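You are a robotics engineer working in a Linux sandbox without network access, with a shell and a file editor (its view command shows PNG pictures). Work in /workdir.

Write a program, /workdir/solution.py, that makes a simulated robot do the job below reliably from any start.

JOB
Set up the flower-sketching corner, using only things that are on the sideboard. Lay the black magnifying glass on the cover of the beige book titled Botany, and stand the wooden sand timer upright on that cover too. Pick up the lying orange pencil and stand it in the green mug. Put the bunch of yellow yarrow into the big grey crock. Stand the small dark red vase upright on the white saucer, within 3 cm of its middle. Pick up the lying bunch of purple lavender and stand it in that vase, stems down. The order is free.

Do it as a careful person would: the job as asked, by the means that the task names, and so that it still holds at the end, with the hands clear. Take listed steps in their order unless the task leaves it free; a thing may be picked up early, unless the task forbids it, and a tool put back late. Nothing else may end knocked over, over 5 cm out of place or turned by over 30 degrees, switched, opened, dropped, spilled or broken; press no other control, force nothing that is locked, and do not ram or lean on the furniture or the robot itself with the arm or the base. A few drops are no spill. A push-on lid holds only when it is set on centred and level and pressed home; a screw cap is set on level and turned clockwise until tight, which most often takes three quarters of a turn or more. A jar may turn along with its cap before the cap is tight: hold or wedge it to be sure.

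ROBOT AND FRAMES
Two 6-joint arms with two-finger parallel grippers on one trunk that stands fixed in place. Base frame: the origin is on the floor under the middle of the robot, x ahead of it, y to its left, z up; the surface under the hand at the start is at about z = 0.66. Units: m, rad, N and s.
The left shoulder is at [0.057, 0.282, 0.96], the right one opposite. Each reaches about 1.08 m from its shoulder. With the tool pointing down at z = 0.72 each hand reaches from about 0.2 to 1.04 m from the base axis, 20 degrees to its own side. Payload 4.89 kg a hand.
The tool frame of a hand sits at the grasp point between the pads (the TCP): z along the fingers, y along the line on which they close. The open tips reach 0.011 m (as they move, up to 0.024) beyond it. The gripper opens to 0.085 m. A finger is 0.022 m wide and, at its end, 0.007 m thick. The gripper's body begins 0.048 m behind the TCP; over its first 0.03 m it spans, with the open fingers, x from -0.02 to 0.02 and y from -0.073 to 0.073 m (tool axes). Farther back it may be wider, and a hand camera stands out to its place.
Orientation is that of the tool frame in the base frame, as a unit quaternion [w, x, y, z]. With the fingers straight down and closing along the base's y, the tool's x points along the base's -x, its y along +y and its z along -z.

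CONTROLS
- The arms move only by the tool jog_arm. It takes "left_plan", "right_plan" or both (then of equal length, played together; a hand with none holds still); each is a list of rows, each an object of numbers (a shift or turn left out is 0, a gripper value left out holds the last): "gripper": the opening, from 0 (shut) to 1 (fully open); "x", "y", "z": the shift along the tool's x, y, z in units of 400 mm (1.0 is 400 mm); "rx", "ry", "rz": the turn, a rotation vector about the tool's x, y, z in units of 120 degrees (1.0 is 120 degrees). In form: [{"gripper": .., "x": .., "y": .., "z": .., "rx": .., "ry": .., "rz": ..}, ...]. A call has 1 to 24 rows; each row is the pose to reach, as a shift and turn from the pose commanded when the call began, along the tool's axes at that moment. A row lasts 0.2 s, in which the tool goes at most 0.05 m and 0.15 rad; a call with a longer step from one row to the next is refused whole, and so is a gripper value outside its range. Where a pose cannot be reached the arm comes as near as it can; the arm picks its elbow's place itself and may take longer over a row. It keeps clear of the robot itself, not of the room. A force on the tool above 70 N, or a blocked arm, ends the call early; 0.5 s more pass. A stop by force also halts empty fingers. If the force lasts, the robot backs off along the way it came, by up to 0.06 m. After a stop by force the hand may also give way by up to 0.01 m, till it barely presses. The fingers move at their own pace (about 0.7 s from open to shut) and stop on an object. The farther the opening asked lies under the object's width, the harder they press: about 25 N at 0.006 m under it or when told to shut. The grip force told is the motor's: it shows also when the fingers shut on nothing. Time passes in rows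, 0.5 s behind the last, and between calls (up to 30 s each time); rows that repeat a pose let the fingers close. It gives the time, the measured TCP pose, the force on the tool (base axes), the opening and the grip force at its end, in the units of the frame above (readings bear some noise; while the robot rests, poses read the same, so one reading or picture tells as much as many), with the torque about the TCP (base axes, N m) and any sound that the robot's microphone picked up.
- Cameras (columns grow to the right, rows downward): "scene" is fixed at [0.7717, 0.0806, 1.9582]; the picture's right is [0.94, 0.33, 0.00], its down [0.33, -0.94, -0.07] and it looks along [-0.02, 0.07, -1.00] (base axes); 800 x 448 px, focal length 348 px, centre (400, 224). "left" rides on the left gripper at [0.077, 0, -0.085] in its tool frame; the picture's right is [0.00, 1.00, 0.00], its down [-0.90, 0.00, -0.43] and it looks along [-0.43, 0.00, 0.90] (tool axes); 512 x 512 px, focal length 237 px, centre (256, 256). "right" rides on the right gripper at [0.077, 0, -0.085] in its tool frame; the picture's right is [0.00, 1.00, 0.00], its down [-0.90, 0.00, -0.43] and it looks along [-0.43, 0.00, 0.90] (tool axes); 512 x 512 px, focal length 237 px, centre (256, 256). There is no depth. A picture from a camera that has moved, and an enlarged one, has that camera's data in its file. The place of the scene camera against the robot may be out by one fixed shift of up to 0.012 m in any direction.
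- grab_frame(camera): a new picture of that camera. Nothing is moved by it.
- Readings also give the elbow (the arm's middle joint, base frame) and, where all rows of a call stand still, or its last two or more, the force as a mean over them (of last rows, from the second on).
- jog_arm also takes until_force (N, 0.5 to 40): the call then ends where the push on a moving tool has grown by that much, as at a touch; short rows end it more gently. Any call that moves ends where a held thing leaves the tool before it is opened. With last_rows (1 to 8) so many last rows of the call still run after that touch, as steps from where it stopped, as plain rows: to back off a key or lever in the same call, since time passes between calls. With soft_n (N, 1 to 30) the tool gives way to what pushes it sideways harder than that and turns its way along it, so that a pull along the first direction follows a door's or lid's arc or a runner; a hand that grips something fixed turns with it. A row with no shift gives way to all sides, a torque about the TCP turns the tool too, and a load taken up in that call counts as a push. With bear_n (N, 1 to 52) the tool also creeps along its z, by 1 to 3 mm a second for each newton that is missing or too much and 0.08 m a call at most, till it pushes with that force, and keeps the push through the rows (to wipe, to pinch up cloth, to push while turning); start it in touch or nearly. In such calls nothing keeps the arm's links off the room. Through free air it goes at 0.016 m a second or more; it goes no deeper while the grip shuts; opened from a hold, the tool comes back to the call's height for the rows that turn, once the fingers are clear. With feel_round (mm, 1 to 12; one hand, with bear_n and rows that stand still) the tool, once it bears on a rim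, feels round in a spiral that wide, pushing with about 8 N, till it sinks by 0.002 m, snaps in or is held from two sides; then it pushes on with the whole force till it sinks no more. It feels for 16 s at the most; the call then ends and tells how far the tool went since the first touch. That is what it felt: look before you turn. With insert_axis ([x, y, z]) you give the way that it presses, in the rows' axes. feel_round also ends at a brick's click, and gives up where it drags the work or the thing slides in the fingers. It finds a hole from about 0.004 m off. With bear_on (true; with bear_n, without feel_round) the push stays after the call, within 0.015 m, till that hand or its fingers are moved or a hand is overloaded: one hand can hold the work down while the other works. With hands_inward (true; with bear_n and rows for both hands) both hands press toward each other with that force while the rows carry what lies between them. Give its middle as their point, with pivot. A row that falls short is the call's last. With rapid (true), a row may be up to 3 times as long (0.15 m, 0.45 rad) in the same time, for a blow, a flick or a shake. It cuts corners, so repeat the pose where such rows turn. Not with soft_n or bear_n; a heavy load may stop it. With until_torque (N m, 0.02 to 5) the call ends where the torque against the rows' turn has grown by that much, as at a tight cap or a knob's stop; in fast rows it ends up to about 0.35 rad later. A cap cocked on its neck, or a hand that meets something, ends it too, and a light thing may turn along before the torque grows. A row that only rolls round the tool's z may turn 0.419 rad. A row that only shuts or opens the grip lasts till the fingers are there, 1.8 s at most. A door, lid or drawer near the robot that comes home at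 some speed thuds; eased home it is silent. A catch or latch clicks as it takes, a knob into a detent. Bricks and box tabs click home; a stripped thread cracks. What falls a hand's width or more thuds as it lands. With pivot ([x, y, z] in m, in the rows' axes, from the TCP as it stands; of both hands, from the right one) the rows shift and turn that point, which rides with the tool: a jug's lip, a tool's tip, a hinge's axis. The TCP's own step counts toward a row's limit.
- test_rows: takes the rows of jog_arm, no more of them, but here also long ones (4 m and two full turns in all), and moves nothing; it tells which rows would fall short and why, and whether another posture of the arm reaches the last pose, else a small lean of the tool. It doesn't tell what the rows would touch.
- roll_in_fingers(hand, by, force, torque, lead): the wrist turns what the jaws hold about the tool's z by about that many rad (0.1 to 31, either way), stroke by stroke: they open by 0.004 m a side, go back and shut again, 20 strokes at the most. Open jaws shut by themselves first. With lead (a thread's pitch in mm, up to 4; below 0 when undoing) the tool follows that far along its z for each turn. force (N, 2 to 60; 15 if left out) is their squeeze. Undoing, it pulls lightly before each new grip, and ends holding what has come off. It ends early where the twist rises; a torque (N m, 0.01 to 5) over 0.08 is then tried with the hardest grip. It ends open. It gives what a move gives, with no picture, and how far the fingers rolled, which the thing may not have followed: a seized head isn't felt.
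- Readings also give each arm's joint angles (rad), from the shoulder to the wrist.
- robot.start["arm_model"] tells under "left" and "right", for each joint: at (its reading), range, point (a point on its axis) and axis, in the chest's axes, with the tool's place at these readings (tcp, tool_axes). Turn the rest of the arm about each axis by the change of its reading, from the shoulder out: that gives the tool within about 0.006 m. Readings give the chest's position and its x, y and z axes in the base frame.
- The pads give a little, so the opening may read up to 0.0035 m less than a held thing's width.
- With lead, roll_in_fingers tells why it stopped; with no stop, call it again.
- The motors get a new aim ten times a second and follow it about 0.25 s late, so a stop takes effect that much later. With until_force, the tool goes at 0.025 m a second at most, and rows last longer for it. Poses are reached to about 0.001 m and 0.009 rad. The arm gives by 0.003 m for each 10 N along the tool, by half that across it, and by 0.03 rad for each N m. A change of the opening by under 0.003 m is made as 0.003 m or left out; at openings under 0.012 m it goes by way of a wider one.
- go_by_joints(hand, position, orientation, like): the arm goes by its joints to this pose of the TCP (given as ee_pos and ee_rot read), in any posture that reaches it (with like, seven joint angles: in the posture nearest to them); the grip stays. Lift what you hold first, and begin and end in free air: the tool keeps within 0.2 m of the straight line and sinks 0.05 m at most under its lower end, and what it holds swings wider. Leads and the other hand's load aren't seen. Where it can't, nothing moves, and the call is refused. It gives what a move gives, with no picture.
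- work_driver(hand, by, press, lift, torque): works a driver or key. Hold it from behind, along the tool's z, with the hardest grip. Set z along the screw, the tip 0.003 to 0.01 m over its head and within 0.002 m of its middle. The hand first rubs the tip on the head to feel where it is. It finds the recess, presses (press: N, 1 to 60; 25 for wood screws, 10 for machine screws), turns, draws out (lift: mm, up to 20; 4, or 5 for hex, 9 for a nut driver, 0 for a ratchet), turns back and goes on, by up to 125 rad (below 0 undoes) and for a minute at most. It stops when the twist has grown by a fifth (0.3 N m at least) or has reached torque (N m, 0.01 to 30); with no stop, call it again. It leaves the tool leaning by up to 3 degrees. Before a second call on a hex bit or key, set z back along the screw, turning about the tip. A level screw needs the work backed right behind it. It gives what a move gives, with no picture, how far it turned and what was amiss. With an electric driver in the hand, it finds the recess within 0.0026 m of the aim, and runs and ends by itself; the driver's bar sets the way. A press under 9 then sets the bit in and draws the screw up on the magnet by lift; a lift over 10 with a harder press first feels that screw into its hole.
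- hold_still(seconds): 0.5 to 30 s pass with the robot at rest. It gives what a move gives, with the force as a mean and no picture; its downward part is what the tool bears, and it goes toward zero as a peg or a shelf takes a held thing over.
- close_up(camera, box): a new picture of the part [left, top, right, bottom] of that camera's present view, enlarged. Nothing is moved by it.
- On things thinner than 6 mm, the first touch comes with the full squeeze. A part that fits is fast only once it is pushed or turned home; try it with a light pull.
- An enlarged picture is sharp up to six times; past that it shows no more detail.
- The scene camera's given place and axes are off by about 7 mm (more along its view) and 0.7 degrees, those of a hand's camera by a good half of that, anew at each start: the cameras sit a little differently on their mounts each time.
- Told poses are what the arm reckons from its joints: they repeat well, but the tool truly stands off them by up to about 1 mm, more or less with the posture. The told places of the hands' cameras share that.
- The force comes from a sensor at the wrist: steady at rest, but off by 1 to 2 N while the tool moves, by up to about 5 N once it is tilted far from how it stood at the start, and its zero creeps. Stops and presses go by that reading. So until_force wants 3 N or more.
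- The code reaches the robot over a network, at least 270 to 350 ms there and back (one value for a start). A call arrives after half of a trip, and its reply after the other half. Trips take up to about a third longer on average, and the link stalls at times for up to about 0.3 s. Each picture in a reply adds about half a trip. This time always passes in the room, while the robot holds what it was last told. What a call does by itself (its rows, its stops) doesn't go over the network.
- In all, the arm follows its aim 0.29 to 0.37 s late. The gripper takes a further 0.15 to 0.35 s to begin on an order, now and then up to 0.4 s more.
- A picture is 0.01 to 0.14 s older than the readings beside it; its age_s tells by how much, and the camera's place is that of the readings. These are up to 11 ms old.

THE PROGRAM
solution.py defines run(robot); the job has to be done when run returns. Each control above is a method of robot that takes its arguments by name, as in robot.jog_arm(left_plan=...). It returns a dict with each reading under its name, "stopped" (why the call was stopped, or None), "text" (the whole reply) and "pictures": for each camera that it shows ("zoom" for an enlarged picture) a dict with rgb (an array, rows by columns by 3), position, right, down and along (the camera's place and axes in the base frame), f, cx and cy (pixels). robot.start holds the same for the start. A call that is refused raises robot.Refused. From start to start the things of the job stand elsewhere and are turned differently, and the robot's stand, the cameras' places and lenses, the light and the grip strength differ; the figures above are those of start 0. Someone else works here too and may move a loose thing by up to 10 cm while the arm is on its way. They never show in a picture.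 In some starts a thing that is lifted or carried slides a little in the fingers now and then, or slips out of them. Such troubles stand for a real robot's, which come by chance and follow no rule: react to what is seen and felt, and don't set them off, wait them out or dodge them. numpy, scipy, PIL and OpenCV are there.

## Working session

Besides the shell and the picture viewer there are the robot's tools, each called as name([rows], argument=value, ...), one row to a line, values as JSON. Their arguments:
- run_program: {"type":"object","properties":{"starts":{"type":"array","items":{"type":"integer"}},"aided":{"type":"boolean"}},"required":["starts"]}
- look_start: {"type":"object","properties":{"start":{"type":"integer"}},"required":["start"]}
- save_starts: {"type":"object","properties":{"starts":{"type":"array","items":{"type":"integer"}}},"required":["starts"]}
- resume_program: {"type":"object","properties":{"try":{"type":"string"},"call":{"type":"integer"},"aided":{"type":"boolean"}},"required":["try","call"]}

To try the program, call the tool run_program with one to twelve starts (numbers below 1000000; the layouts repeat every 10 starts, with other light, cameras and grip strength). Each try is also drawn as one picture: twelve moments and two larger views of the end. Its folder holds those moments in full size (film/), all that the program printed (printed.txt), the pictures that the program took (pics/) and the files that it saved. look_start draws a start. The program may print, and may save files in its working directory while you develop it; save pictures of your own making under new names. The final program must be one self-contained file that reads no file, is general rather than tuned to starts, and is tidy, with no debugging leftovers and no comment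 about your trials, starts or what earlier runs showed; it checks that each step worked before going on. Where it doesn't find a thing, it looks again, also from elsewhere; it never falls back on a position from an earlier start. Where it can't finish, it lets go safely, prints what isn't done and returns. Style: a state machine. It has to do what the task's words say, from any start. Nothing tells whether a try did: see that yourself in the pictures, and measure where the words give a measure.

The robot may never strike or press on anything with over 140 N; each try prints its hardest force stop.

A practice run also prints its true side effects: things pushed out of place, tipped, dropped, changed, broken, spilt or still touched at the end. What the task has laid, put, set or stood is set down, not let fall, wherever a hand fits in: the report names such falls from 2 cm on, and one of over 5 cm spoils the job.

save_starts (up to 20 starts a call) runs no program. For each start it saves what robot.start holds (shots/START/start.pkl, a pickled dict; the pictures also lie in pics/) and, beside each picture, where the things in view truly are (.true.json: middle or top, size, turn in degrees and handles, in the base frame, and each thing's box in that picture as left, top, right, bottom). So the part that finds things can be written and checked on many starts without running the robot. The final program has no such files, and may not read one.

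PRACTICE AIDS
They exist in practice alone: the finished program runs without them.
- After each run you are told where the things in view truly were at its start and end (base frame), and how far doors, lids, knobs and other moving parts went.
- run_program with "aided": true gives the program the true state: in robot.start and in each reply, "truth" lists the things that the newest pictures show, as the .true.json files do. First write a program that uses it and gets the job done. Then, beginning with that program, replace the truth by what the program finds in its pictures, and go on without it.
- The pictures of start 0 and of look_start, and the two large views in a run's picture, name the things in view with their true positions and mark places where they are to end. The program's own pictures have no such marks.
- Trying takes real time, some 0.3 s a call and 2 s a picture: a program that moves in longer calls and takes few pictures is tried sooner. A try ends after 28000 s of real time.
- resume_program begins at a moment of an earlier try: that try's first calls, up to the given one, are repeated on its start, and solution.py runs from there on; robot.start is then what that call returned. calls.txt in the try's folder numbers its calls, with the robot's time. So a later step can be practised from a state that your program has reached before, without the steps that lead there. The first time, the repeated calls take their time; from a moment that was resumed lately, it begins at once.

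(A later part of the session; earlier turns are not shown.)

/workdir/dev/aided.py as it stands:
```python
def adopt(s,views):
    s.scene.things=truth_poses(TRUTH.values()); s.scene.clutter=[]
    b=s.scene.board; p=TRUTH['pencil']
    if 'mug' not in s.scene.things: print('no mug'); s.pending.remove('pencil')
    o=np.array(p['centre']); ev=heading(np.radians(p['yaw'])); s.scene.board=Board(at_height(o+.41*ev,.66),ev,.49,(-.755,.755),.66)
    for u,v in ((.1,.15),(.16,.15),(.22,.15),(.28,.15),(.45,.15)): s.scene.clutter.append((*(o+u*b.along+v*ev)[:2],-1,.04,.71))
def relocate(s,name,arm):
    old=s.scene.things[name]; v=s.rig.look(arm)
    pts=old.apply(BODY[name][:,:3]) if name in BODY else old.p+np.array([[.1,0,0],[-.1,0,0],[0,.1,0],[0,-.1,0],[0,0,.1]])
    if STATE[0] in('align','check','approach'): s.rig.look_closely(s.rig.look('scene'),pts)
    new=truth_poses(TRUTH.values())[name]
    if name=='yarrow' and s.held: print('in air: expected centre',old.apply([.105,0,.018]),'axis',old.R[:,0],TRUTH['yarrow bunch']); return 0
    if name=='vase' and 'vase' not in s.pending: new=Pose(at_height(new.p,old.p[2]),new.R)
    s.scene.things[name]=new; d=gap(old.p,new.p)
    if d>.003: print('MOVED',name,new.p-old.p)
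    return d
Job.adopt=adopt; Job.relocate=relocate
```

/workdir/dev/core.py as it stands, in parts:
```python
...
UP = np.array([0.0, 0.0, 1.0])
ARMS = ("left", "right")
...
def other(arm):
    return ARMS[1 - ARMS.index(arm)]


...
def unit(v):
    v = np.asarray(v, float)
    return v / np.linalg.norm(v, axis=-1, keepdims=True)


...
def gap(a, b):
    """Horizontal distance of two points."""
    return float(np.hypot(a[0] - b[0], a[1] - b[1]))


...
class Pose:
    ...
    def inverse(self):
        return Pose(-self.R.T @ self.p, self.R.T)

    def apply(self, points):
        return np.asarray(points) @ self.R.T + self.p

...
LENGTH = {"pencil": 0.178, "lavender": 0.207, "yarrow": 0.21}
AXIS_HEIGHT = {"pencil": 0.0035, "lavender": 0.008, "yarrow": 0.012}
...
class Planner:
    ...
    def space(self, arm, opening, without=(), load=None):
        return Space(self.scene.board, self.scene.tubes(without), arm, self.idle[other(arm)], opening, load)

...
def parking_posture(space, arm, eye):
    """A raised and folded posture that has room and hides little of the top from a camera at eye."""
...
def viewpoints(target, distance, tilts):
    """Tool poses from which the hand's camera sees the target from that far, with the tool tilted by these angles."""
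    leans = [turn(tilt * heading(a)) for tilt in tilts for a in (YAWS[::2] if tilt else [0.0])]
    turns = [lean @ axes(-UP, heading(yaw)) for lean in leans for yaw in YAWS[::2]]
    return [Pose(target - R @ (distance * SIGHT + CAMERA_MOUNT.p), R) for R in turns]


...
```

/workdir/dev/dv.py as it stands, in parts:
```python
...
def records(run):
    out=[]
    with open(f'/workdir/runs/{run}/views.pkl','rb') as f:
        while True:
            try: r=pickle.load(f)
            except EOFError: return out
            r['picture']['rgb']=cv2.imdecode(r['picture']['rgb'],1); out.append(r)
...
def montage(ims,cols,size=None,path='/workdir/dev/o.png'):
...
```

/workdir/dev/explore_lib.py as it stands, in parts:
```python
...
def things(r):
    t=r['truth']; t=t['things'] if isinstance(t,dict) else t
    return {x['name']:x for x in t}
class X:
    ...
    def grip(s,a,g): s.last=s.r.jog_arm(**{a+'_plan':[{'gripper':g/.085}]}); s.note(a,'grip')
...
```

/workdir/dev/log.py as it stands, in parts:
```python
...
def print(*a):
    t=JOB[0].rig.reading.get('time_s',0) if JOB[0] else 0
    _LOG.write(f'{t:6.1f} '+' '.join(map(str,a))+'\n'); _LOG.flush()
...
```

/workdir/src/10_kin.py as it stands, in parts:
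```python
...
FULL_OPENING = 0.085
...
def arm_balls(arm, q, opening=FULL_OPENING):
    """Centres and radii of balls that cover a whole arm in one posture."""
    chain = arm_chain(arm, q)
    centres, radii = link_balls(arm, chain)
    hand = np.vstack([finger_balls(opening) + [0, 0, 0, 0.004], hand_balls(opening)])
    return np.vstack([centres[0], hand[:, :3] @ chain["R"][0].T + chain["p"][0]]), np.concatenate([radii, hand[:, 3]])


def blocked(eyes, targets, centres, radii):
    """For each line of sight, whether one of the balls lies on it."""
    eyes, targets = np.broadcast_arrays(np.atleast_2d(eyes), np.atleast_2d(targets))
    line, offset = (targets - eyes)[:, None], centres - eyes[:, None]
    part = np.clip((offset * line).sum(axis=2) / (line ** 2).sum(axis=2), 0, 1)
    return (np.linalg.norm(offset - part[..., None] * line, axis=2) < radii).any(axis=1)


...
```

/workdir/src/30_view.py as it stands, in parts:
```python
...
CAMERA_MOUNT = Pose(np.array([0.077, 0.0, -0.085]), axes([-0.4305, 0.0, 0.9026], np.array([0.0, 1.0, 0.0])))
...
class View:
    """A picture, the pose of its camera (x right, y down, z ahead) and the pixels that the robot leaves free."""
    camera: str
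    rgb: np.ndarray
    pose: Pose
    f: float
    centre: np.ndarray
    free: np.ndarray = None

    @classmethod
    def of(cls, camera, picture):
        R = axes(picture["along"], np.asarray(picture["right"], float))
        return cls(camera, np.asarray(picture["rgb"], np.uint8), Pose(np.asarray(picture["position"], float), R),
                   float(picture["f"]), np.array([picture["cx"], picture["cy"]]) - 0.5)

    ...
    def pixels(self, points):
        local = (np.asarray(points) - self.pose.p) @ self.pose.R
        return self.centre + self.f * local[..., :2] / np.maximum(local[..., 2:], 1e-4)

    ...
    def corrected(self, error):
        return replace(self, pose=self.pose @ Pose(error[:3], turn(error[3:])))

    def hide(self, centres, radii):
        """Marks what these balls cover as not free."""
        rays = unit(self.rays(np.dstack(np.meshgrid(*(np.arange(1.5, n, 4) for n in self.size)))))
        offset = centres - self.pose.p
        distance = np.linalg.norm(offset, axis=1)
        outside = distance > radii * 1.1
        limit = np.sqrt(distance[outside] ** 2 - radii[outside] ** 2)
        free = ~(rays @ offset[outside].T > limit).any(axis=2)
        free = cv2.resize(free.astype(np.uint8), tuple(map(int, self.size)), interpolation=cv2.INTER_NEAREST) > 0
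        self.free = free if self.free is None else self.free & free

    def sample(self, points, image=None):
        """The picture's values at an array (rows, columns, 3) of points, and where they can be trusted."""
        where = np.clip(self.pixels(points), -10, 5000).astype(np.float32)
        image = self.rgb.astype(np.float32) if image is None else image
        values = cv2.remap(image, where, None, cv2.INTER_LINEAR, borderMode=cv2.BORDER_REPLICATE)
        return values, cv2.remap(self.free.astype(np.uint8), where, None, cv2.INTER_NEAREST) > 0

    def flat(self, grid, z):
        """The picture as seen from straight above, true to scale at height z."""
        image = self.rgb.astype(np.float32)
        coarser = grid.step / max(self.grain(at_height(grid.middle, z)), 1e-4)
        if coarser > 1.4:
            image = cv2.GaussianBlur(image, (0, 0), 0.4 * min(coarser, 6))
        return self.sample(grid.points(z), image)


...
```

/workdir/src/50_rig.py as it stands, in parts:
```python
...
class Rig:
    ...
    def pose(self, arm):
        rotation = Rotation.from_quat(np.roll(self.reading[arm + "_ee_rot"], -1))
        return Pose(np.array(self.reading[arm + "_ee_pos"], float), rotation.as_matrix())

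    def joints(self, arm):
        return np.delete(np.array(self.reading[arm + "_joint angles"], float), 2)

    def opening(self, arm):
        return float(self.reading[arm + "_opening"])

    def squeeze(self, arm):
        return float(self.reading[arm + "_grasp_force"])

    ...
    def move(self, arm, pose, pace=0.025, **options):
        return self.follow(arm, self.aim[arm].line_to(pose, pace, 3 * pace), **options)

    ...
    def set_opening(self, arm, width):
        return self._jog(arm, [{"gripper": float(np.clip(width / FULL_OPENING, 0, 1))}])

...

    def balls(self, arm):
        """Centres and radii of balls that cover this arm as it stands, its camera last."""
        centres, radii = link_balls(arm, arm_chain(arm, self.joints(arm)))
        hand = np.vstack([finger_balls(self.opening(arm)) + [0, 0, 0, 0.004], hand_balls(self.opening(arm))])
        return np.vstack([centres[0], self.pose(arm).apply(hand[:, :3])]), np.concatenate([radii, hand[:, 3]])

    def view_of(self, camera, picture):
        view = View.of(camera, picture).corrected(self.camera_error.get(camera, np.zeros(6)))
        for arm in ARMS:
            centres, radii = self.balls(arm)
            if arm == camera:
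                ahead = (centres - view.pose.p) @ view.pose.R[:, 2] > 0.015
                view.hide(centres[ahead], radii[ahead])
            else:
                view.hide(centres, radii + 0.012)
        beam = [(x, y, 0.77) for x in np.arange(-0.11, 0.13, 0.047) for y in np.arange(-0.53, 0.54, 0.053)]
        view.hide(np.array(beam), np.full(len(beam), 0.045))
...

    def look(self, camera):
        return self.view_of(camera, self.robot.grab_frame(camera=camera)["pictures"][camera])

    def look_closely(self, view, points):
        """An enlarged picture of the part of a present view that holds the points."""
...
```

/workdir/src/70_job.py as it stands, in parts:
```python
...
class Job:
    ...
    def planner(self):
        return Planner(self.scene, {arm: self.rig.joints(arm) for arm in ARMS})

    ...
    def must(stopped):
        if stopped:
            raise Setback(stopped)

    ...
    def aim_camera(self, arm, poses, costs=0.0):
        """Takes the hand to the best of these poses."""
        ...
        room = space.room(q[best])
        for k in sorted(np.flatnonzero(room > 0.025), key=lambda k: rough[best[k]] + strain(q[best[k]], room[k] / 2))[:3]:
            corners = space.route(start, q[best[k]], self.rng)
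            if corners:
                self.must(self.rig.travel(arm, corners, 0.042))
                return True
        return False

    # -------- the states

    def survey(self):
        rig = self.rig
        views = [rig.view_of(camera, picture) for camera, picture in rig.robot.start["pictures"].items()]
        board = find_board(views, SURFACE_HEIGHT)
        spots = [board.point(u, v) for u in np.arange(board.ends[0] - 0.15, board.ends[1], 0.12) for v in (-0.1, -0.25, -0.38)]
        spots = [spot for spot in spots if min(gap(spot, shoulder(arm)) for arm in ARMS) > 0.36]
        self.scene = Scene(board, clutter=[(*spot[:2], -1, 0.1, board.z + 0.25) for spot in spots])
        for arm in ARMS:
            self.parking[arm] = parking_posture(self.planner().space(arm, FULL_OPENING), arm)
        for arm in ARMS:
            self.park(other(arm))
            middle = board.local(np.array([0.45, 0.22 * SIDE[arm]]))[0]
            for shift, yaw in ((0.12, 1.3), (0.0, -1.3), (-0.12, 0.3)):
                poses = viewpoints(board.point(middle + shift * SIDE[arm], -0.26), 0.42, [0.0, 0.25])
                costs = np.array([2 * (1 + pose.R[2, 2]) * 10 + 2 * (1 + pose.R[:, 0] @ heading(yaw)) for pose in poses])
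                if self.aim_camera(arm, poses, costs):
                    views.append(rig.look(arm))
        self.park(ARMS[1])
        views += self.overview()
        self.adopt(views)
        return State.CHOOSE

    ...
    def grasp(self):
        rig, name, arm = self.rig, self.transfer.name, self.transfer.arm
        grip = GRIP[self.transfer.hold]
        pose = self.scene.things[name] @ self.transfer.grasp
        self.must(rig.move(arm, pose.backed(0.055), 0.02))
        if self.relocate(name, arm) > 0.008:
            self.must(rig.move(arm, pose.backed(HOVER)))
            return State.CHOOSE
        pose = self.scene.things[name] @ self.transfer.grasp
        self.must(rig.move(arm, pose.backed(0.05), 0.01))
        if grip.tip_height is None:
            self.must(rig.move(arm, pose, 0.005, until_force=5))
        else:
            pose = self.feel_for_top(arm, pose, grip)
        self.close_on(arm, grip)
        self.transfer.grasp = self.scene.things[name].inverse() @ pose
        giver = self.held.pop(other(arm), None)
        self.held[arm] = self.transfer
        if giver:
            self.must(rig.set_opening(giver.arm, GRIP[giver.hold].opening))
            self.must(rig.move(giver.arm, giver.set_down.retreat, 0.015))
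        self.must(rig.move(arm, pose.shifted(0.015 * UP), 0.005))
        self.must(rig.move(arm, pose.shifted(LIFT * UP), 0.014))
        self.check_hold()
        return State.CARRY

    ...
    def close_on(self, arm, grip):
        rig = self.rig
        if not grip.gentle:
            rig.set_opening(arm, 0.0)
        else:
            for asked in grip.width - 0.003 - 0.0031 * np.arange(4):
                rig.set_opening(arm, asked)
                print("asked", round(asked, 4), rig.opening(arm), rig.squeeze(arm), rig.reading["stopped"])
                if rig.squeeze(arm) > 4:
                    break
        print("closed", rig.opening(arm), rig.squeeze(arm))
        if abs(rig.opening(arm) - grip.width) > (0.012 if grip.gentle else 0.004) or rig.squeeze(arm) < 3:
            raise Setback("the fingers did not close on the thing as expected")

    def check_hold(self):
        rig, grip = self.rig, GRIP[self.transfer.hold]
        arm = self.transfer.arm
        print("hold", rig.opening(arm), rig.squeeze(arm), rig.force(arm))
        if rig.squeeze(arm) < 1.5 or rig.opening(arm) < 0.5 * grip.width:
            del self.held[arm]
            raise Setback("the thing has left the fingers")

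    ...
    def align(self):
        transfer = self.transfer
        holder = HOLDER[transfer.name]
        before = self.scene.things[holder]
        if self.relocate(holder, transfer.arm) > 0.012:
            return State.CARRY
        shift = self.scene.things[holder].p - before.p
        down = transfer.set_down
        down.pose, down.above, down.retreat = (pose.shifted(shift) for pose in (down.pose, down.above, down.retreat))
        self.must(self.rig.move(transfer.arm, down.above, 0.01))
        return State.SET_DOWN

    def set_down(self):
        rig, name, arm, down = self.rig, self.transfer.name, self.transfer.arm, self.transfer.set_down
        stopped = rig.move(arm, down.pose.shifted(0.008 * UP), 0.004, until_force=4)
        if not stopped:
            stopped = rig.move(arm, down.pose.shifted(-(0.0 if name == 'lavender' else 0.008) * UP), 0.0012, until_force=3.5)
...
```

```bash
cd /workdir && python - <<'E'
s=open('src/30_view.py').read()
s=s.replace('''and the pixels that the robot leaves free."""''','''and how far each pixel's view is free."""''')
a=s.index('    def hide(self'); b=s.index('    def flat(self')
s=s[:a]+'''    def hide(self, centres, radii):
        """Notes that these balls block the view."""
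        rays = unit(self.rays(np.dstack(np.meshgrid(*(np.arange(1.5, n, 4) for n in self.size))))).astype(np.float32)
        offset = (centres - self.pose.p).astype(np.float32)
        limit = np.sum(offset ** 2, axis=1) - radii.astype(np.float32) ** 2
        along = rays @ offset[limit > 0].T
        free = np.where(along > np.sqrt(limit[limit > 0]), along, 100).min(axis=2, initial=100)
        free = cv2.resize(free, tuple(map(int, self.size)), interpolation=cv2.INTER_NEAREST)
        self.free = free if self.free is None else np.minimum(self.free, free)

    def sample(self, points, image=None):
        """The picture's values at an array (rows, columns, 3) of points, and which of the points are in sight."""
        where = np.clip(self.pixels(points), -10, 5000).astype(np.float32)
        image = self.rgb.astype(np.float32) if image is None else image
        values = cv2.remap(image, where, None, cv2.INTER_LINEAR, borderMode=cv2.BORDER_REPLICATE)
        offset = points - self.pose.p
        return values, cv2.remap(self.free, where, None, cv2.INTER_NEAREST) ** 2 > np.einsum("...k,...k", offset, offset)

'''+s[b:]
open('src/30_view.py','w').write(s)

s=open('src/50_rig.py').read()
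a=s.index('    def balls(self'); b=s.index('    def look(self')
s=s[:a]+'''    def balls(self, arm):
        return arm_balls(arm, self.joints(arm), self.opening(arm))

    def view_of(self, camera, picture):
        view = View.of(camera, picture).corrected(self.camera_error.get(camera, np.zeros(6)))
        for arm in ARMS:
            centres, radii = self.balls(arm)
            ahead = (centres - view.pose.p) @ view.pose.R[:, 2] > 0.015
            view.hide(centres[ahead], radii[ahead] + (0.0 if arm == camera else 0.006))
        if camera in ARMS:
            view.hide(self.pose(camera).apply([(0, y, -0.068) for y in (-0.02, 0, 0.02)]), np.full(3, 0.03))
        beam = [(x, y, 0.77) for x in np.arange(-0.11, 0.13, 0.047) for y in np.arange(-0.53, 0.54, 0.053)]
        view.hide(np.array(beam), np.full(len(beam), 0.045))
        return view

'''+s[b:]
open('src/50_rig.py','w').write(s)

s=open('src/70_job.py').read()
s=s.replace('parking_posture(self.planner().space(arm, FULL_OPENING), arm)','parking_posture(self.planner().space(arm, FULL_OPENING), arm, views[0].pose.p)')
s=s.replace('views = [rig.view_of(camera, picture) for camera, picture in rig.robot.start["pictures"].items()]','views = [rig.view_of(camera, rig.robot.start["pictures"][camera]) for camera in ("scene", *ARMS)]')
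s=s.replace('''    # -------- the states
''','''    def watch(self, arm, targets, known_from):
        """A close picture of the targets by this arm's camera, from across the known lines of sight."""
        middle = np.mean(targets, axis=0)
        poses = [pose for distance in (0.3, 0.42, 0.55) for pose in viewpoints(middle, distance, [0.5, 0.8, 1.05])]
        eyes = np.array([(pose @ CAMERA_MOUNT).p for pose in poses])
        sights = unit(eyes - middle)
        costs = 3 * np.linalg.norm(eyes - middle, axis=1) + 3 * np.abs(sights[:, 2] - 0.55)
        for eye in known_from:
            costs += 4 * (sights @ unit(eye - middle)) ** 2 + 2 * (unit(sights[:, :2]) @ unit((eye - middle)[:2])) ** 2
        centres, radii = self.rig.balls(other(arm))
        if gap(middle, self.scene.things["crock"].p) > 0.1:
            centres = np.vstack([centres, self.scene.things["crock"].p + np.outer([0.08, 0.14, 0.2], UP)])
            radii = np.append(radii, [0.105] * 3)
        for target in targets:
            costs += 4 * blocked(eyes, target + 0.02 * unit(eyes - target), centres, radii + 0.008)
        if not self.aim_camera(arm, poses, costs):
            return []
        around = [target + 0.05 * side for target in targets for side in np.vstack([np.eye(3), -np.eye(3)])]
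        return [self.rig.look_closely(self.rig.look(arm), around)]

    # -------- the states
''')
s=s.replace('''            self.must(rig.move(giver.arm, giver.set_down.retreat, 0.015))
''','''            self.must(rig.move(giver.arm, giver.set_down.retreat, 0.015))
            self.check_hold()
''')
s=s.replace('''        arm = self.transfer.arm
        print("hold",''','''        arm = self.transfer.arm
        if grip.gentle and rig.squeeze(arm) < 3:
            print("tighten", rig.opening(arm), rig.squeeze(arm))
            rig.set_opening(arm, rig.opening(arm) - 0.004)
        print("hold",''')
s=s.replace('np.arange(4):\n                rig.set_opening','np.arange(5):\n                if asked < 0:\n                    break\n                rig.set_opening')
s=s.replace('(0.012 if grip.gentle','(0.017 if grip.gentle')
s=s.replace('''        before = self.scene.things[holder]
''','''        before = self.scene.things[holder]
        if transfer.name in LENGTH:
            tool = self.rig.pose(transfer.arm)
            end = (tool @ transfer.grasp.inverse()).apply([0, 0, AXIS_HEIGHT[transfer.name]])
            if transfer.name == "pencil" and transfer.grasp.p[0] < 0.09:
                end = (tool @ transfer.grasp.inverse()).apply([0.178, 0, 0.0035])
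            self.rig.set_opening(other(transfer.arm), FULL_OPENING)
            targets = [end + 0.03 * UP, end - 0.03 * UP]
            views = self.watch(other(transfer.arm), targets, [(tool @ CAMERA_MOUNT).p])
            if views:
                views += self.watch(other(transfer.arm), targets, [views[0].pose.p])
            print("watch", [(v.pose.p - end).round(2) for v in views], "tool y", tool.R[:, 1].round(2))
''')
open('src/70_job.py','w').write(s)
E
bash dev/mk.sh; cat > /tmp/a.py <<'E'
exec(open('/workdir/dev/dv.py').read())
R=records('012_start9'); ims=[]
for r in [R[i] for i in (0,3,14,18,21,24)]:
    t0=time.time(); v=view_of(r); im=v.rgb.copy(); m=v.free<50; im[m]=im[m]*.6+np.array([0,0,100]); ims.append(im); print(time.time()-t0)
montage(ims,3,(512,512))
E
python /tmp/a.py;  bash dev/mk.sh dev/truth.py dev/log.py dev/aided.py; python dev/mock.py 2 3 5 8; grep -v "end \|closed\|hold\|asked\|touch\|set down" /tmp/mock/log.txt | cut -c1-200
```

```text
0.06313419342041016
0.018164634704589844
0.014683008193969727
0.020005226135253906
0.01971435546875
0.02967047691345215
pending []
2 calls 148 pics 28 robot s 373 cpu 7.9
pending []
3 calls 145 pics 28 robot s 363 cpu 6.8
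pending []
5 calls 123 pics 24 robot s 311 cpu 7.0
pending []
8 calls 145 pics 28 robot s 367 cpu 6.4
   0.0 ===== 2
  38.8 CHOOSE magnifier right flip 1.0 cost 0.9 lean 0 side -1.0 down [ 0.791  -0.3074  0.7247] cpu 0.1
  72.6 CHOOSE timer right flip 1.0 cost 1.0 lean 20 side -1.0 down [ 0.8366 -0.234   0.775 ] cpu 0.3
 102.4 CHOOSE stems left flip 1.0 cost 2.8 lean 10 side -1.0 down [ 0.4927 -0.0674  0.8178] cpu 1.3
 138.0 CHOOSE heads right flip 1.0 cost 4.1 lean 90 side -1.0 down [ 0.986  -0.0728  0.873 ] cpu 0.1
 178.2 watch [array([-0.28,  0.23,  0.21]), array([-0.36, -0.06,  0.21])] tool y [-0.5   0.87 -0.04]
 200.8 CHOOSE vase right flip 1.0 cost 0.4 lean 0 side -1.0 down [ 0.545 -0.01   0.774] cpu 0.2
 238.4 CHOOSE lavender right flip 1.0 cost 4.1 lean 20 side -1.0 down [0.54   0.0087 0.8045] cpu 0.3
 279.8 watch [array([-0.38, -0.05,  0.18]), array([-0.33,  0.27,  0.35])] tool y [ 0.97  0.26 -0.  ]
 294.6 CHOOSE pencil left flip 1.0 cost 1.2 lean 20 side 1.0 down [0.608  0.3571 0.8056] cpu 0.3
 349.4 watch [array([ 0.17, -0.3 ,  0.24]), array([-0.23, -0.28,  0.21])] tool y [-0.26  0.97  0.  ]
 355.2 CHOOSE pencil left flip 1.0 cost 1.2 lean 20 side 1.0 down [0.6085 0.3572 0.8055] cpu 0.0
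 372.6 ===== 3
  35.6 CHOOSE magnifier right flip 1.0 cost 0.8 lean 0 side 1.0 down [ 0.7727 -0.386   0.7247] cpu 0.1
  69.0 CHOOSE timer right flip 1.0 cost 0.7 lean 0 side -1.0 down [ 0.8366 -0.305   0.775 ] cpu 0.4
  98.2 CHOOSE stems left flip 1.0 cost 2.7 lean 20 side -1.0 down [ 0.496  -0.0652  0.8218] cpu 1.0
 129.4 CHOOSE heads right flip 1.0 cost 2.7 lean 90 side -1.0 down [ 0.938 -0.142  0.873] cpu 0.2
 163.4 watch [array([-0.3 ,  0.23,  0.18]), array([-0.2 ,  0.14,  0.18])] tool y [-0.01  1.    0.06]
 186.0 CHOOSE vase right flip 1.0 cost 1.3 lean 20 side -1.0 down [ 0.503 -0.156  0.774] cpu 0.1
 230.6 CHOOSE lavender right flip 1.0 cost 4.9 lean 20 side -1.0 down [ 0.508  -0.1747  0.8045] cpu 0.2
 272.2 watch [array([-0.22,  0.08,  0.19]), array([0.02, 0.24, 0.18])] tool y [-0.97 -0.26  0.  ]
 287.0 CHOOSE pencil left flip 1.0 cost 1.5 lean 20 side 1.0 down [0.452  0.3671 0.8056] cpu 0.3
 345.4 watch [array([ 0.29, -0.36,  0.31]), array([-0.22, -0.39,  0.32])] tool y [-1.  0.  0.]
 351.2 CHOOSE pencil left flip 1.0 cost 1.5 lean 20 side 1.0 down [0.452  0.3677 0.8055] cpu 0.0
 363.0 ===== 5
  34.2 no mug
  34.2 CHOOSE magnifier right flip 1.0 cost 0.9 lean 0 side 1.0 down [ 0.5154 -0.4076  0.7247] cpu 0.2
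  67.4 CHOOSE timer right flip 1.0 cost 1.8 lean 0 side -1.0 down [ 0.4357 -0.4421  0.775 ] cpu 1.1
 104.8 CHOOSE stems left flip 1.0 cost 2.0 lean 0 side 1.0 down [0.4265 0.0913 0.814 ] cpu 1.3
 133.8 CHOOSE heads right flip 1.0 cost 2.0 lean 90 side 0.0 down [ 0.7138 -0.3664  0.873 ] cpu 0.2
 175.8 watch [array([-0.25,  0.12,  0.11]), array([0.04, 0.27, 0.13])] tool y [0.97 0.26 0.  ]
 198.4 CHOOSE vase right flip 1.0 cost 0.3 lean 0 side -1.0 down [ 0.575 -0.063  0.774] cpu 0.1
 236.2 CHOOSE lavender left flip 1.0 cost 4.8 lean 20 side -1.0 down [ 0.5613 -0.0493  0.8045] cpu 0.3
 281.8 watch [array([-0.19, -0.28,  0.25]), array([ 0.12, -0.21,  0.17])] tool y [0.71 0.71 0.  ]
 296.6 CHOOSE lavender left flip 1.0 cost 4.8 lean 20 side -1.0 down [ 0.5614 -0.0494  0.8045] cpu 0.0
 311.4 ===== 8
  36.2 CHOOSE magnifier right flip 1.0 cost 0.8 lean 0 side 1.0 down [ 0.7743 -0.303   0.7247] cpu 0.1
  69.8 CHOOSE timer right flip 1.0 cost 3.5 lean 20 side -1.0 down [ 0.8366 -0.234   0.775 ] cpu 0.1
 105.4 CHOOSE stems left flip 1.0 cost 2.7 lean 10 side -1.0 down [ 0.4927 -0.0674  0.8178] cpu 1.4
 135.4 CHOOSE heads right flip 1.0 cost 3.2 lean 90 side -1.0 down [ 0.935  -0.0718  0.873 ] cpu 0.1
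 173.6 watch [array([-0.3 ,  0.23,  0.18]), array([-0.36, -0.06,  0.21])] tool y [-0.5   0.87 -0.03]
 196.2 CHOOSE vase right flip 1.0 cost 0.5 lean 0 side -1.0 down [ 0.561 -0.022  0.774] cpu 0.1
 231.6 CHOOSE lavender right flip 1.0 cost 9.3 lean 0 side 1.0 down [ 0.5695 -0.0367  0.7989] cpu 0.0
 278.6 watch [array([-0.34,  0.  ,  0.24]), array([0.02, 0.24, 0.18])] tool y [ 0.87  0.5  -0.  ]
 293.4 CHOOSE pencil left flip 1.0 cost 1.4 lean 20 side 1.0 down [0.4419 0.474  0.8056] cpu 0.2
 348.0 watch [array([-0.26, -0.36,  0.33]), array([ 0.29, -0.36,  0.31])] tool y [-0.97 -0.26  0.  ]
 353.8 CHOOSE pencil left flip 1.0 cost 1.4 lean 20 side 1.0 down [0.4418 0.4745 0.8055] cpu 0.0
```

View /workdir/dev/o.png

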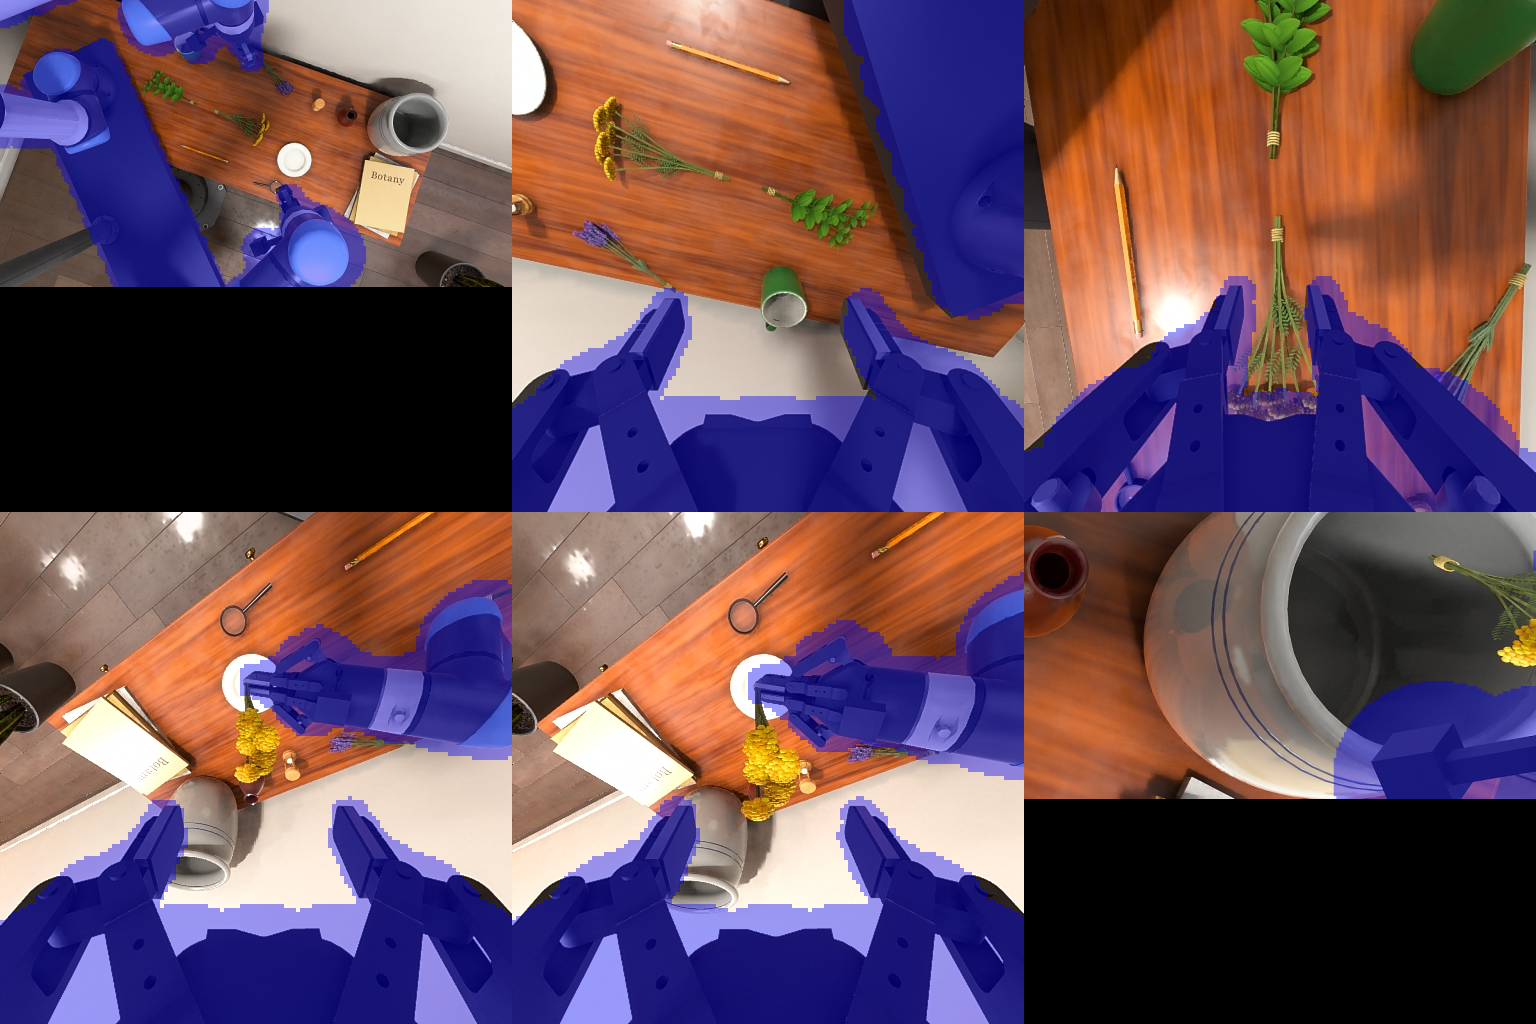

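run_program(starts=[20,21,22,23,24,25,26,27,28,29], aided=true)

```text
start 20: the program ran to its end; ended at 487 s after 285 calls; force stops 0; side effects: none; picture: runs/013_start20/film.png
truly, at the start (base frame, m): magnifying glass middle [0.772, 0.004, 0.664], turned 54.0 degrees; botany book middle [0.773, -0.237, 0.696], turned -36.0 degrees; sand timer middle [0.727, 0.198, 0.7], turned 89.0 degrees; pencil middle [0.276, 0.162, 0.664], turned 45.0 degrees; mug top [0.371, 0.572, 0.667], turned -111.0 degrees; yarrow bunch middle [0.435, 0.211, 0.678], turned -49.0 degrees; stoneware crock middle [0.969, -0.066, 0.779], turned 126.0 degrees; glazed vase middle [0.616, 0.067, 0.715], turned 80.0 degrees; saucer middle [0.489, -0.094, 0.669], turned -133.0 degrees; lavender bunch middle [0.525, 0.402, 0.671], turned 161.0 degrees; red vase top [0.616, 0.067, 0.665], turned 80.0 degrees
truly, at the end (base frame, m): magnifying glass middle [0.801, -0.199, 0.704], turned 45.0 degrees; botany book middle [0.773, -0.237, 0.696], turned -36.0 degrees; sand timer middle [0.745, -0.275, 0.74], turned 56.0 degrees; pencil middle [0.353, 0.563, 0.759], turned -167.0 degrees; mug top [0.371, 0.572, 0.667], turned -111.0 degrees; stoneware crock middle [0.969, -0.066, 0.779], turned 126.0 degrees; glazed vase middle [0.487, -0.095, 0.72], turned 65.0 degrees; saucer middle [0.489, -0.094, 0.669], turned -133.0 degrees; lavender bunch middle [0.487, -0.088, 0.78], turned -42.0 degrees; red vase top [0.487, -0.095, 0.67], turned 65.0 degrees
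truly, parts that move: right sideboard door turns from 0 (shut) to 100 (open) degrees: 0 at the start, 0 to 0 on the way, 0 at the end; middle sideboard door turns from 0 (shut) to 100 (open) degrees: 0 at the start, 0 to 0 on the way, 0 at the end
pending ['pencil']

start 21: the program ran to its end; ended at 564 s after 311 calls; force stops 0; side effects: pencil near on the floor; mug was pushed out of place; picture: runs/013_start21/film.png
truly, at the start (base frame, m): magnifying glass middle [0.595, -0.245, 0.664], turned 53.0 degrees; botany book middle [0.773, -0.308, 0.696], turned -36.0 degrees; sand timer middle [0.749, 0.071, 0.7], turned 141.0 degrees; pencil middle [0.276, 0.091, 0.664], turned 45.0 degrees; mug top [0.484, 0.394, 0.667], turned -175.0 degrees; yarrow bunch middle [0.435, 0.14, 0.678], turned -49.0 degrees; stoneware crock middle [0.902, -0.113, 0.779], turned -45.0 degrees; glazed vase middle [0.791, 0.004, 0.715], turned -107.0 degrees; saucer middle [0.504, -0.127, 0.669], turned 92.0 degrees; lavender bunch middle [0.6, 0.255, 0.671], turned 138.0 degrees; red vase top [0.791, 0.004, 0.665], turned -107.0 degrees
truly, at the end (base frame, m): magnifying glass middle [0.746, -0.346, 0.704], turned 45.0 degrees; botany book middle [0.773, -0.308, 0.696], turned -36.0 degrees; sand timer middle [0.785, -0.257, 0.74], turned 111.0 degrees; mug top [0.427, 0.434, 0.667], turned -128.0 degrees; yarrow bunch middle [0.898, -0.091, 0.748], turned 28.0 degrees; stoneware crock middle [0.902, -0.113, 0.779], turned -45.0 degrees; glazed vase middle [0.505, -0.128, 0.72], turned -107.0 degrees; saucer middle [0.504, -0.127, 0.669], turned 92.0 degrees; lavender bunch middle [0.501, -0.124, 0.782], turned -77.0 degrees; red vase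 top [0.505, -0.128, 0.67], turned -107.0 degrees
truly, parts that move: right sideboard door turns from 0 (shut) to 100 (open) degrees: 0 at the start, 0 to 0 on the way, 0 at the end
pending ['pencil']

start 22: the program ran to its end; ended at 462 s after 247 calls; force stops 0; side effects: pencil near on the floor; cut lavender broken; pencil near was dropped, not set down; picture: runs/013_start22/film.png
truly, at the start (base frame, m): magnifying glass middle [0.609, -0.114, 0.664], turned 29.0 degrees; botany book middle [0.809, -0.272, 0.696], turned -36.0 degrees; sand timer middle [0.742, 0.152, 0.7], turned -59.0 degrees; pencil middle [0.312, 0.127, 0.664], turned 45.0 degrees; mug top [0.604, 0.356, 0.667], turned 152.0 degrees; yarrow bunch middle [0.471, 0.176, 0.678], turned -49.0 degrees; stoneware crock middle [0.989, -0.078, 0.779], turned 47.0 degrees; glazed vase middle [0.7, 0.021, 0.715], turned 92.0 degrees; saucer middle [0.545, -0.01, 0.669], turned -45.0 degrees; lavender bunch middle [0.582, 0.224, 0.671], turned -45.0 degrees; red vase top [0.7, 0.021, 0.665], turned 92.0 degrees
truly, at the end (base frame, m): magnifying glass middle [0.781, -0.31, 0.704], turned 15.0 degrees; botany book middle [0.809, -0.272, 0.696], turned -36.0 degrees; sand timer middle [0.836, -0.235, 0.74], turned -89.0 degrees; pencil middle [0.634, 0.378, 0.004], turned -134.0 degrees; mug top [0.568, 0.382, 0.667], turned 157.0 degrees; yarrow bunch middle [0.987, -0.079, 0.754], turned 83.0 degrees; stoneware crock middle [0.989, -0.078, 0.779], turned 47.0 degrees; glazed vase middle [0.546, -0.01, 0.72], turned 92.0 degrees; saucer middle [0.545, -0.01, 0.669], turned -45.0 degrees; lavender bunch middle [0.545, -0.007, 0.778], turned -93.0 degrees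; red vase top [0.546, -0.01, 0.67], turned 92.0 degrees
pending ['pencil']

start 23: the program ran to its end; ended at 563 s after 311 calls; force stops 0; side effects: none; picture: runs/013_start23/film.png
truly, at the start (base frame, m): magnifying glass middle [0.676, -0.169, 0.664], turned -132.0 degrees; botany book middle [0.809, -0.343, 0.696], turned -36.0 degrees; sand timer middle [0.652, -0.033, 0.7], turned -114.0 degrees; pencil middle [0.312, 0.056, 0.664], turned 45.0 degrees; mug top [0.452, 0.363, 0.667], turned 151.0 degrees; yarrow bunch middle [0.471, 0.105, 0.678], turned -49.0 degrees; stoneware crock middle [0.938, -0.148, 0.779], turned -45.0 degrees; glazed vase middle [0.779, 0.105, 0.715], turned 58.0 degrees; saucer middle [0.503, -0.156, 0.669], turned -63.0 degrees; lavender bunch middle [0.624, 0.198, 0.671], turned 127.0 degrees; red vase top [0.779, 0.105, 0.665], turned 58.0 degrees
truly, at the end (base frame, m): magnifying glass middle [0.782, -0.381, 0.704], turned -150.0 degrees; botany book middle [0.809, -0.343, 0.696], turned -36.0 degrees; sand timer middle [0.821, -0.294, 0.74], turned -140.0 degrees; pencil middle [0.455, 0.381, 0.739], turned 10.0 degrees; mug top [0.452, 0.363, 0.667], turned 151.0 degrees; yarrow bunch middle [0.938, -0.119, 0.769], turned 90.0 degrees; stoneware crock middle [0.938, -0.148, 0.779], turned -45.0 degrees; glazed vase middle [0.505, -0.159, 0.72], turned 42.0 degrees; saucer middle [0.503, -0.156, 0.669], turned -63.0 degrees; lavender bunch middle [0.501, -0.155, 0.783], turned -95.0 degrees; red vase top [0.505, -0.159, 0.67], turned 42.0 degrees
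truly, parts that move: right sideboard door turns from 0 (shut) to 100 (open) degrees: 0 at the start, 0 to 0 on the way, 0 at the end; middle sideboard door turns from 0 (shut) to 100 (open) degrees: 0 at the start, 0 to 0 on the way, 0 at the end
pending []

start 24: the program ran to its end; ended at 485 s after 262 calls; force stops 0; side effects: none; picture: runs/013_start24/film.png
truly, at the start (base frame, m): magnifying glass middle [0.525, -0.178, 0.664], turned 170.0 degrees; botany book middle [0.738, -0.272, 0.696], turned -36.0 degrees; sand timer middle [0.791, 0.07, 0.7], turned 2.0 degrees; pencil middle [0.241, 0.127, 0.664], turned 45.0 degrees; mug top [0.476, 0.414, 0.667], turned -138.0 degrees; yarrow bunch middle [0.4, 0.176, 0.678], turned -49.0 degrees; stoneware crock middle [0.867, -0.077, 0.779], turned -45.0 degrees; glazed vase middle [0.636, 0.108, 0.715], turned 106.0 degrees; saucer middle [0.541, 0.005, 0.669], turned -64.0 degrees; lavender bunch middle [0.518, 0.228, 0.671], turned -52.0 degrees
truly, at the end (base frame, m): magnifying glass middle [0.711, -0.31, 0.704], turned 150.0 degrees; botany book middle [0.738, -0.272, 0.696], turned -36.0 degrees; sand timer middle [0.766, -0.234, 0.74], turned -13.0 degrees; pencil middle [0.482, 0.404, 0.759], turned -1.0 degrees; mug top [0.476, 0.416, 0.667], turned -138.0 degrees; yarrow bunch middle [0.874, -0.063, 0.747], turned 4.0 degrees; stoneware crock middle [0.867, -0.077, 0.779], turned -45.0 degrees; glazed vase middle [0.541, 0.004, 0.72], turned 106.0 degrees; saucer middle [0.541, 0.005, 0.669], turned -64.0 degrees; lavender bunch middle [0.539, 0.009, 0.783], turned 165.0 degrees; red vase top [0.541, 0.004, 0.67], turned 106.0 degrees
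truly, parts that move: right sideboard door turns from 0 (shut) to 100 (open) degrees: 0 at the start, 0 to 0 on the way, 0 at the end
pending []

start 25: the program ran to its end; ended at 448 s after 238 calls; force stops 0; side effects: cut lavender broken; picture: runs/013_start25/film.png
truly, at the start (base frame, m): magnifying glass middle [0.42, -0.177, 0.664], turned -146.0 degrees; botany book middle [0.479, -0.415, 0.696], turned -81.0 degrees; sand timer middle [0.699, -0.134, 0.7], turned -176.0 degrees; pencil middle [0.41, 0.219, 0.664], turned 0.0 degrees; mug top [0.768, 0.438, 0.667], turned 170.0 degrees; yarrow bunch middle [0.557, 0.141, 0.678], turned -94.0 degrees; stoneware crock middle [0.708, -0.368, 0.779], turned -90.0 degrees; glazed vase middle [0.597, -0.21, 0.715], turned 13.0 degrees; saucer middle [0.575, -0.063, 0.669], turned 164.0 degrees; lavender bunch middle [0.764, 0.052, 0.671], turned 115.0 degrees
truly, at the end (base frame, m): magnifying glass middle [0.526, -0.407, 0.704], turned -180.0 degrees; botany book middle [0.479, -0.415, 0.696], turned -81.0 degrees; sand timer middle [0.435, -0.442, 0.74], turned 154.0 degrees; pencil middle [0.754, 0.322, 0.664], turned 54.0 degrees; mug top [0.768, 0.438, 0.667], turned 170.0 degrees; yarrow bunch middle [0.717, -0.363, 0.745], turned 39.0 degrees; stoneware crock middle [0.708, -0.368, 0.779], turned -90.0 degrees; glazed vase middle [0.575, -0.063, 0.72], turned 28.0 degrees; saucer middle [0.575, -0.063, 0.669], turned 164.0 degrees; lavender bunch middle [0.572, -0.06, 0.778], turned -105.0 degrees; red vase top [0.575, -0.063, 0.67], turned 28.0 degrees
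truly, parts that move: right sideboard door turns from 0 (shut) to 100 (open) degrees: 0 at the start, 0 to 0 on the way, 0 at the end; middle sideboard door turns from 0 (shut) to 100 (open) degrees: 0 at the start, 0 to 0 on the way, 0 at the end
pending ['pencil']

start 26: the program ran to its end; ended at 487 s after 273 calls; force stops 0; side effects: mug was pushed out of place; picture: runs/013_start26/film.png
truly, at the start (base frame, m): magnifying glass middle [0.467, -0.169, 0.664], turned 126.0 degrees; botany book middle [0.738, -0.272, 0.696], turned -36.0 degrees; sand timer middle [0.68, 0.204, 0.7], turned 46.0 degrees; pencil middle [0.241, 0.127, 0.664], turned 45.0 degrees; mug top [0.36, 0.435, 0.667], turned 14.0 degrees; yarrow bunch middle [0.4, 0.176, 0.678], turned -49.0 degrees; stoneware crock middle [0.867, -0.077, 0.779], turned -45.0 degrees; glazed vase middle [0.733, 0.033, 0.715], turned -32.0 degrees; saucer middle [0.525, -0.052, 0.669], turned -142.0 degrees; lavender bunch middle [0.535, 0.198, 0.671], turned 139.0 degrees
truly, at the end (base frame, m): magnifying glass middle [0.71, -0.309, 0.704], turned 105.0 degrees; botany book middle [0.738, -0.272, 0.696], turned -36.0 degrees; sand timer middle [0.766, -0.234, 0.74], turned 16.0 degrees; pencil middle [0.32, 0.469, 0.759], turned 31.0 degrees; mug top [0.304, 0.484, 0.667], turned 27.0 degrees; yarrow bunch middle [0.874, -0.065, 0.746], turned 7.0 degrees; stoneware crock middle [0.867, -0.077, 0.779], turned -45.0 degrees; glazed vase middle [0.525, -0.05, 0.72], turned -32.0 degrees; saucer middle [0.525, -0.052, 0.669], turned -141.0 degrees; lavender bunch middle [0.529, -0.053, 0.78], turned 61.0 degrees; red vase top [0.525, -0.05, 0.67], turned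 -32.0 degrees
truly, parts that move: right sideboard door turns from 0 (shut) to 100 (open) degrees: 0 at the start, 0 to 0 on the way, 0 at the end; middle sideboard door turns from 0 (shut) to 100 (open) degrees: 0 at the start, 0 to 0 on the way, 0 at the end
pending []

start 27: the program ran to its end; ended at 485 s after 261 calls; force stops 0; side effects: none; picture: runs/013_start27/film.png
truly, at the start (base frame, m): magnifying glass middle [0.691, -0.131, 0.664], turned 42.0 degrees; botany book middle [0.809, -0.343, 0.696], turned -36.0 degrees; sand timer middle [0.569, -0.001, 0.7], turned 66.0 degrees; pencil middle [0.312, 0.056, 0.664], turned 45.0 degrees; yarrow bunch middle [0.471, 0.105, 0.678], turned -49.0 degrees; stoneware crock middle [0.938, -0.148, 0.779], turned -45.0 degrees; glazed vase middle [0.747, 0.082, 0.715], turned -53.0 degrees; saucer middle [0.45, -0.109, 0.669], turned -65.0 degrees; lavender bunch middle [0.609, 0.2, 0.671], turned 125.0 degrees; red vase top [0.747, 0.082, 0.665], turned -53.0 degrees
truly, at the end (base frame, m): magnifying glass middle [0.781, -0.38, 0.704], turned 15.0 degrees; botany book middle [0.809, -0.343, 0.696], turned -36.0 degrees; sand timer middle [0.837, -0.304, 0.74], turned 36.0 degrees; pencil middle [0.448, 0.438, 0.751], turned -43.0 degrees; stoneware crock middle [0.938, -0.148, 0.779], turned -45.0 degrees; glazed vase middle [0.45, -0.109, 0.72], turned -57.0 degrees; saucer middle [0.45, -0.109, 0.669], turned -65.0 degrees; lavender bunch middle [0.451, -0.11, 0.786], turned 128.0 degrees; red vase top [0.45, -0.109, 0.67], turned -57.0 degrees
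truly, parts that move: right sideboard door turns from 0 (shut) to 100 (open) degrees: 0 at the start, 0 to 0 on the way, 0 at the end; middle sideboard door turns from 0 (shut) to 100 (open) degrees: 0 at the start, 0 to 0 on the way, 0 at the end
pending []

start 28: the program ran to its end; ended at 443 s after 253 calls; force stops 0; side effects: none; picture: runs/013_start28/film.png
truly, at the start (base frame, m): magnifying glass middle [0.691, -0.126, 0.664], turned 154.0 degrees; botany book middle [0.809, -0.272, 0.696], turned -36.0 degrees; sand timer middle [0.879, 0.053, 0.7], turned 141.0 degrees; pencil middle [0.312, 0.127, 0.664], turned 45.0 degrees; mug top [0.443, 0.47, 0.667], turned 152.0 degrees; yarrow bunch middle [0.471, 0.176, 0.678], turned -49.0 degrees; stoneware crock middle [0.938, -0.077, 0.779], turned -45.0 degrees; glazed vase middle [0.788, 0.003, 0.715], turned 177.0 degrees; saucer middle [0.561, -0.022, 0.669], turned 129.0 degrees; lavender bunch middle [0.702, 0.225, 0.671], turned -25.0 degrees
truly, at the end (base frame, m): magnifying glass middle [0.781, -0.31, 0.704], turned 135.0 degrees; botany book middle [0.809, -0.272, 0.696], turned -36.0 degrees; sand timer middle [0.835, -0.233, 0.74], turned 132.0 degrees; pencil middle [0.431, 0.367, 0.664], turned -44.0 degrees; yarrow bunch middle [0.905, -0.078, 0.753], turned 97.0 degrees; stoneware crock middle [0.938, -0.077, 0.779], turned -45.0 degrees; glazed vase middle [0.561, -0.024, 0.72], turned 174.0 degrees; saucer middle [0.561, -0.022, 0.669], turned 129.0 degrees; lavender bunch middle [0.564, -0.027, 0.781], turned 54.0 degrees; red vase top [0.561, -0.024, 0.67], turned 174.0 degrees
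pending ['yarrow', 'pencil']

start 29: the program ran to its end; ended at 212 s after 115 calls; force stops 0; side effects: cut yarrow is still touched; picture: runs/013_start29/film.png
truly, at the start (base frame, m): magnifying glass middle [0.431, -0.107, 0.664], turned 144.0 degrees; botany book middle [0.773, -0.308, 0.696], turned -36.0 degrees; sand timer middle [0.704, 0.071, 0.7], turned 149.0 degrees; pencil middle [0.276, 0.091, 0.664], turned 45.0 degrees; mug top [0.39, 0.442, 0.667], turned 39.0 degrees; yarrow bunch middle [0.435, 0.14, 0.678], turned -49.0 degrees; stoneware crock middle [0.902, -0.113, 0.779], turned -45.0 degrees; glazed vase middle [0.775, -0.01, 0.715], turned -84.0 degrees; saucer middle [0.552, -0.066, 0.669], turned -48.0 degrees; lavender bunch middle [0.616, 0.25, 0.671], turned -76.0 degrees
truly, at the end (base frame, m): magnifying glass middle [0.746, -0.346, 0.704], turned 120.0 degrees; botany book middle [0.773, -0.308, 0.696], turned -36.0 degrees; sand timer middle [0.801, -0.271, 0.74], turned 164.0 degrees; mug top [0.39, 0.442, 0.667], turned 39.0 degrees; yarrow bunch middle [0.881, -0.112, 1.028], turned -168.0 degrees; stoneware crock middle [0.902, -0.113, 0.779], turned -45.0 degrees; glazed vase middle [0.775, -0.01, 0.715], turned -84.0 degrees; saucer middle [0.552, -0.066, 0.669], turned -48.0 degrees; lavender bunch middle [0.616, 0.25, 0.671], turned -76.0 degrees; tea plant book middle [0.773, -0.308, 0.687], turned -45.0 degrees; field notebook middle [0.773, -0.308, 0.677], turned -44.0 degrees; wild herb book middle [0.773, -0.308, 0.666], turned -53.0 degrees
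truly, parts that move: middle sideboard door turns from 0 (shut) to 100 (open) degrees: 0 at the start, 0 to 0 on the way, 0 at the end
pending ['yarrow', 'vase', 'lavender', 'pencil']
```

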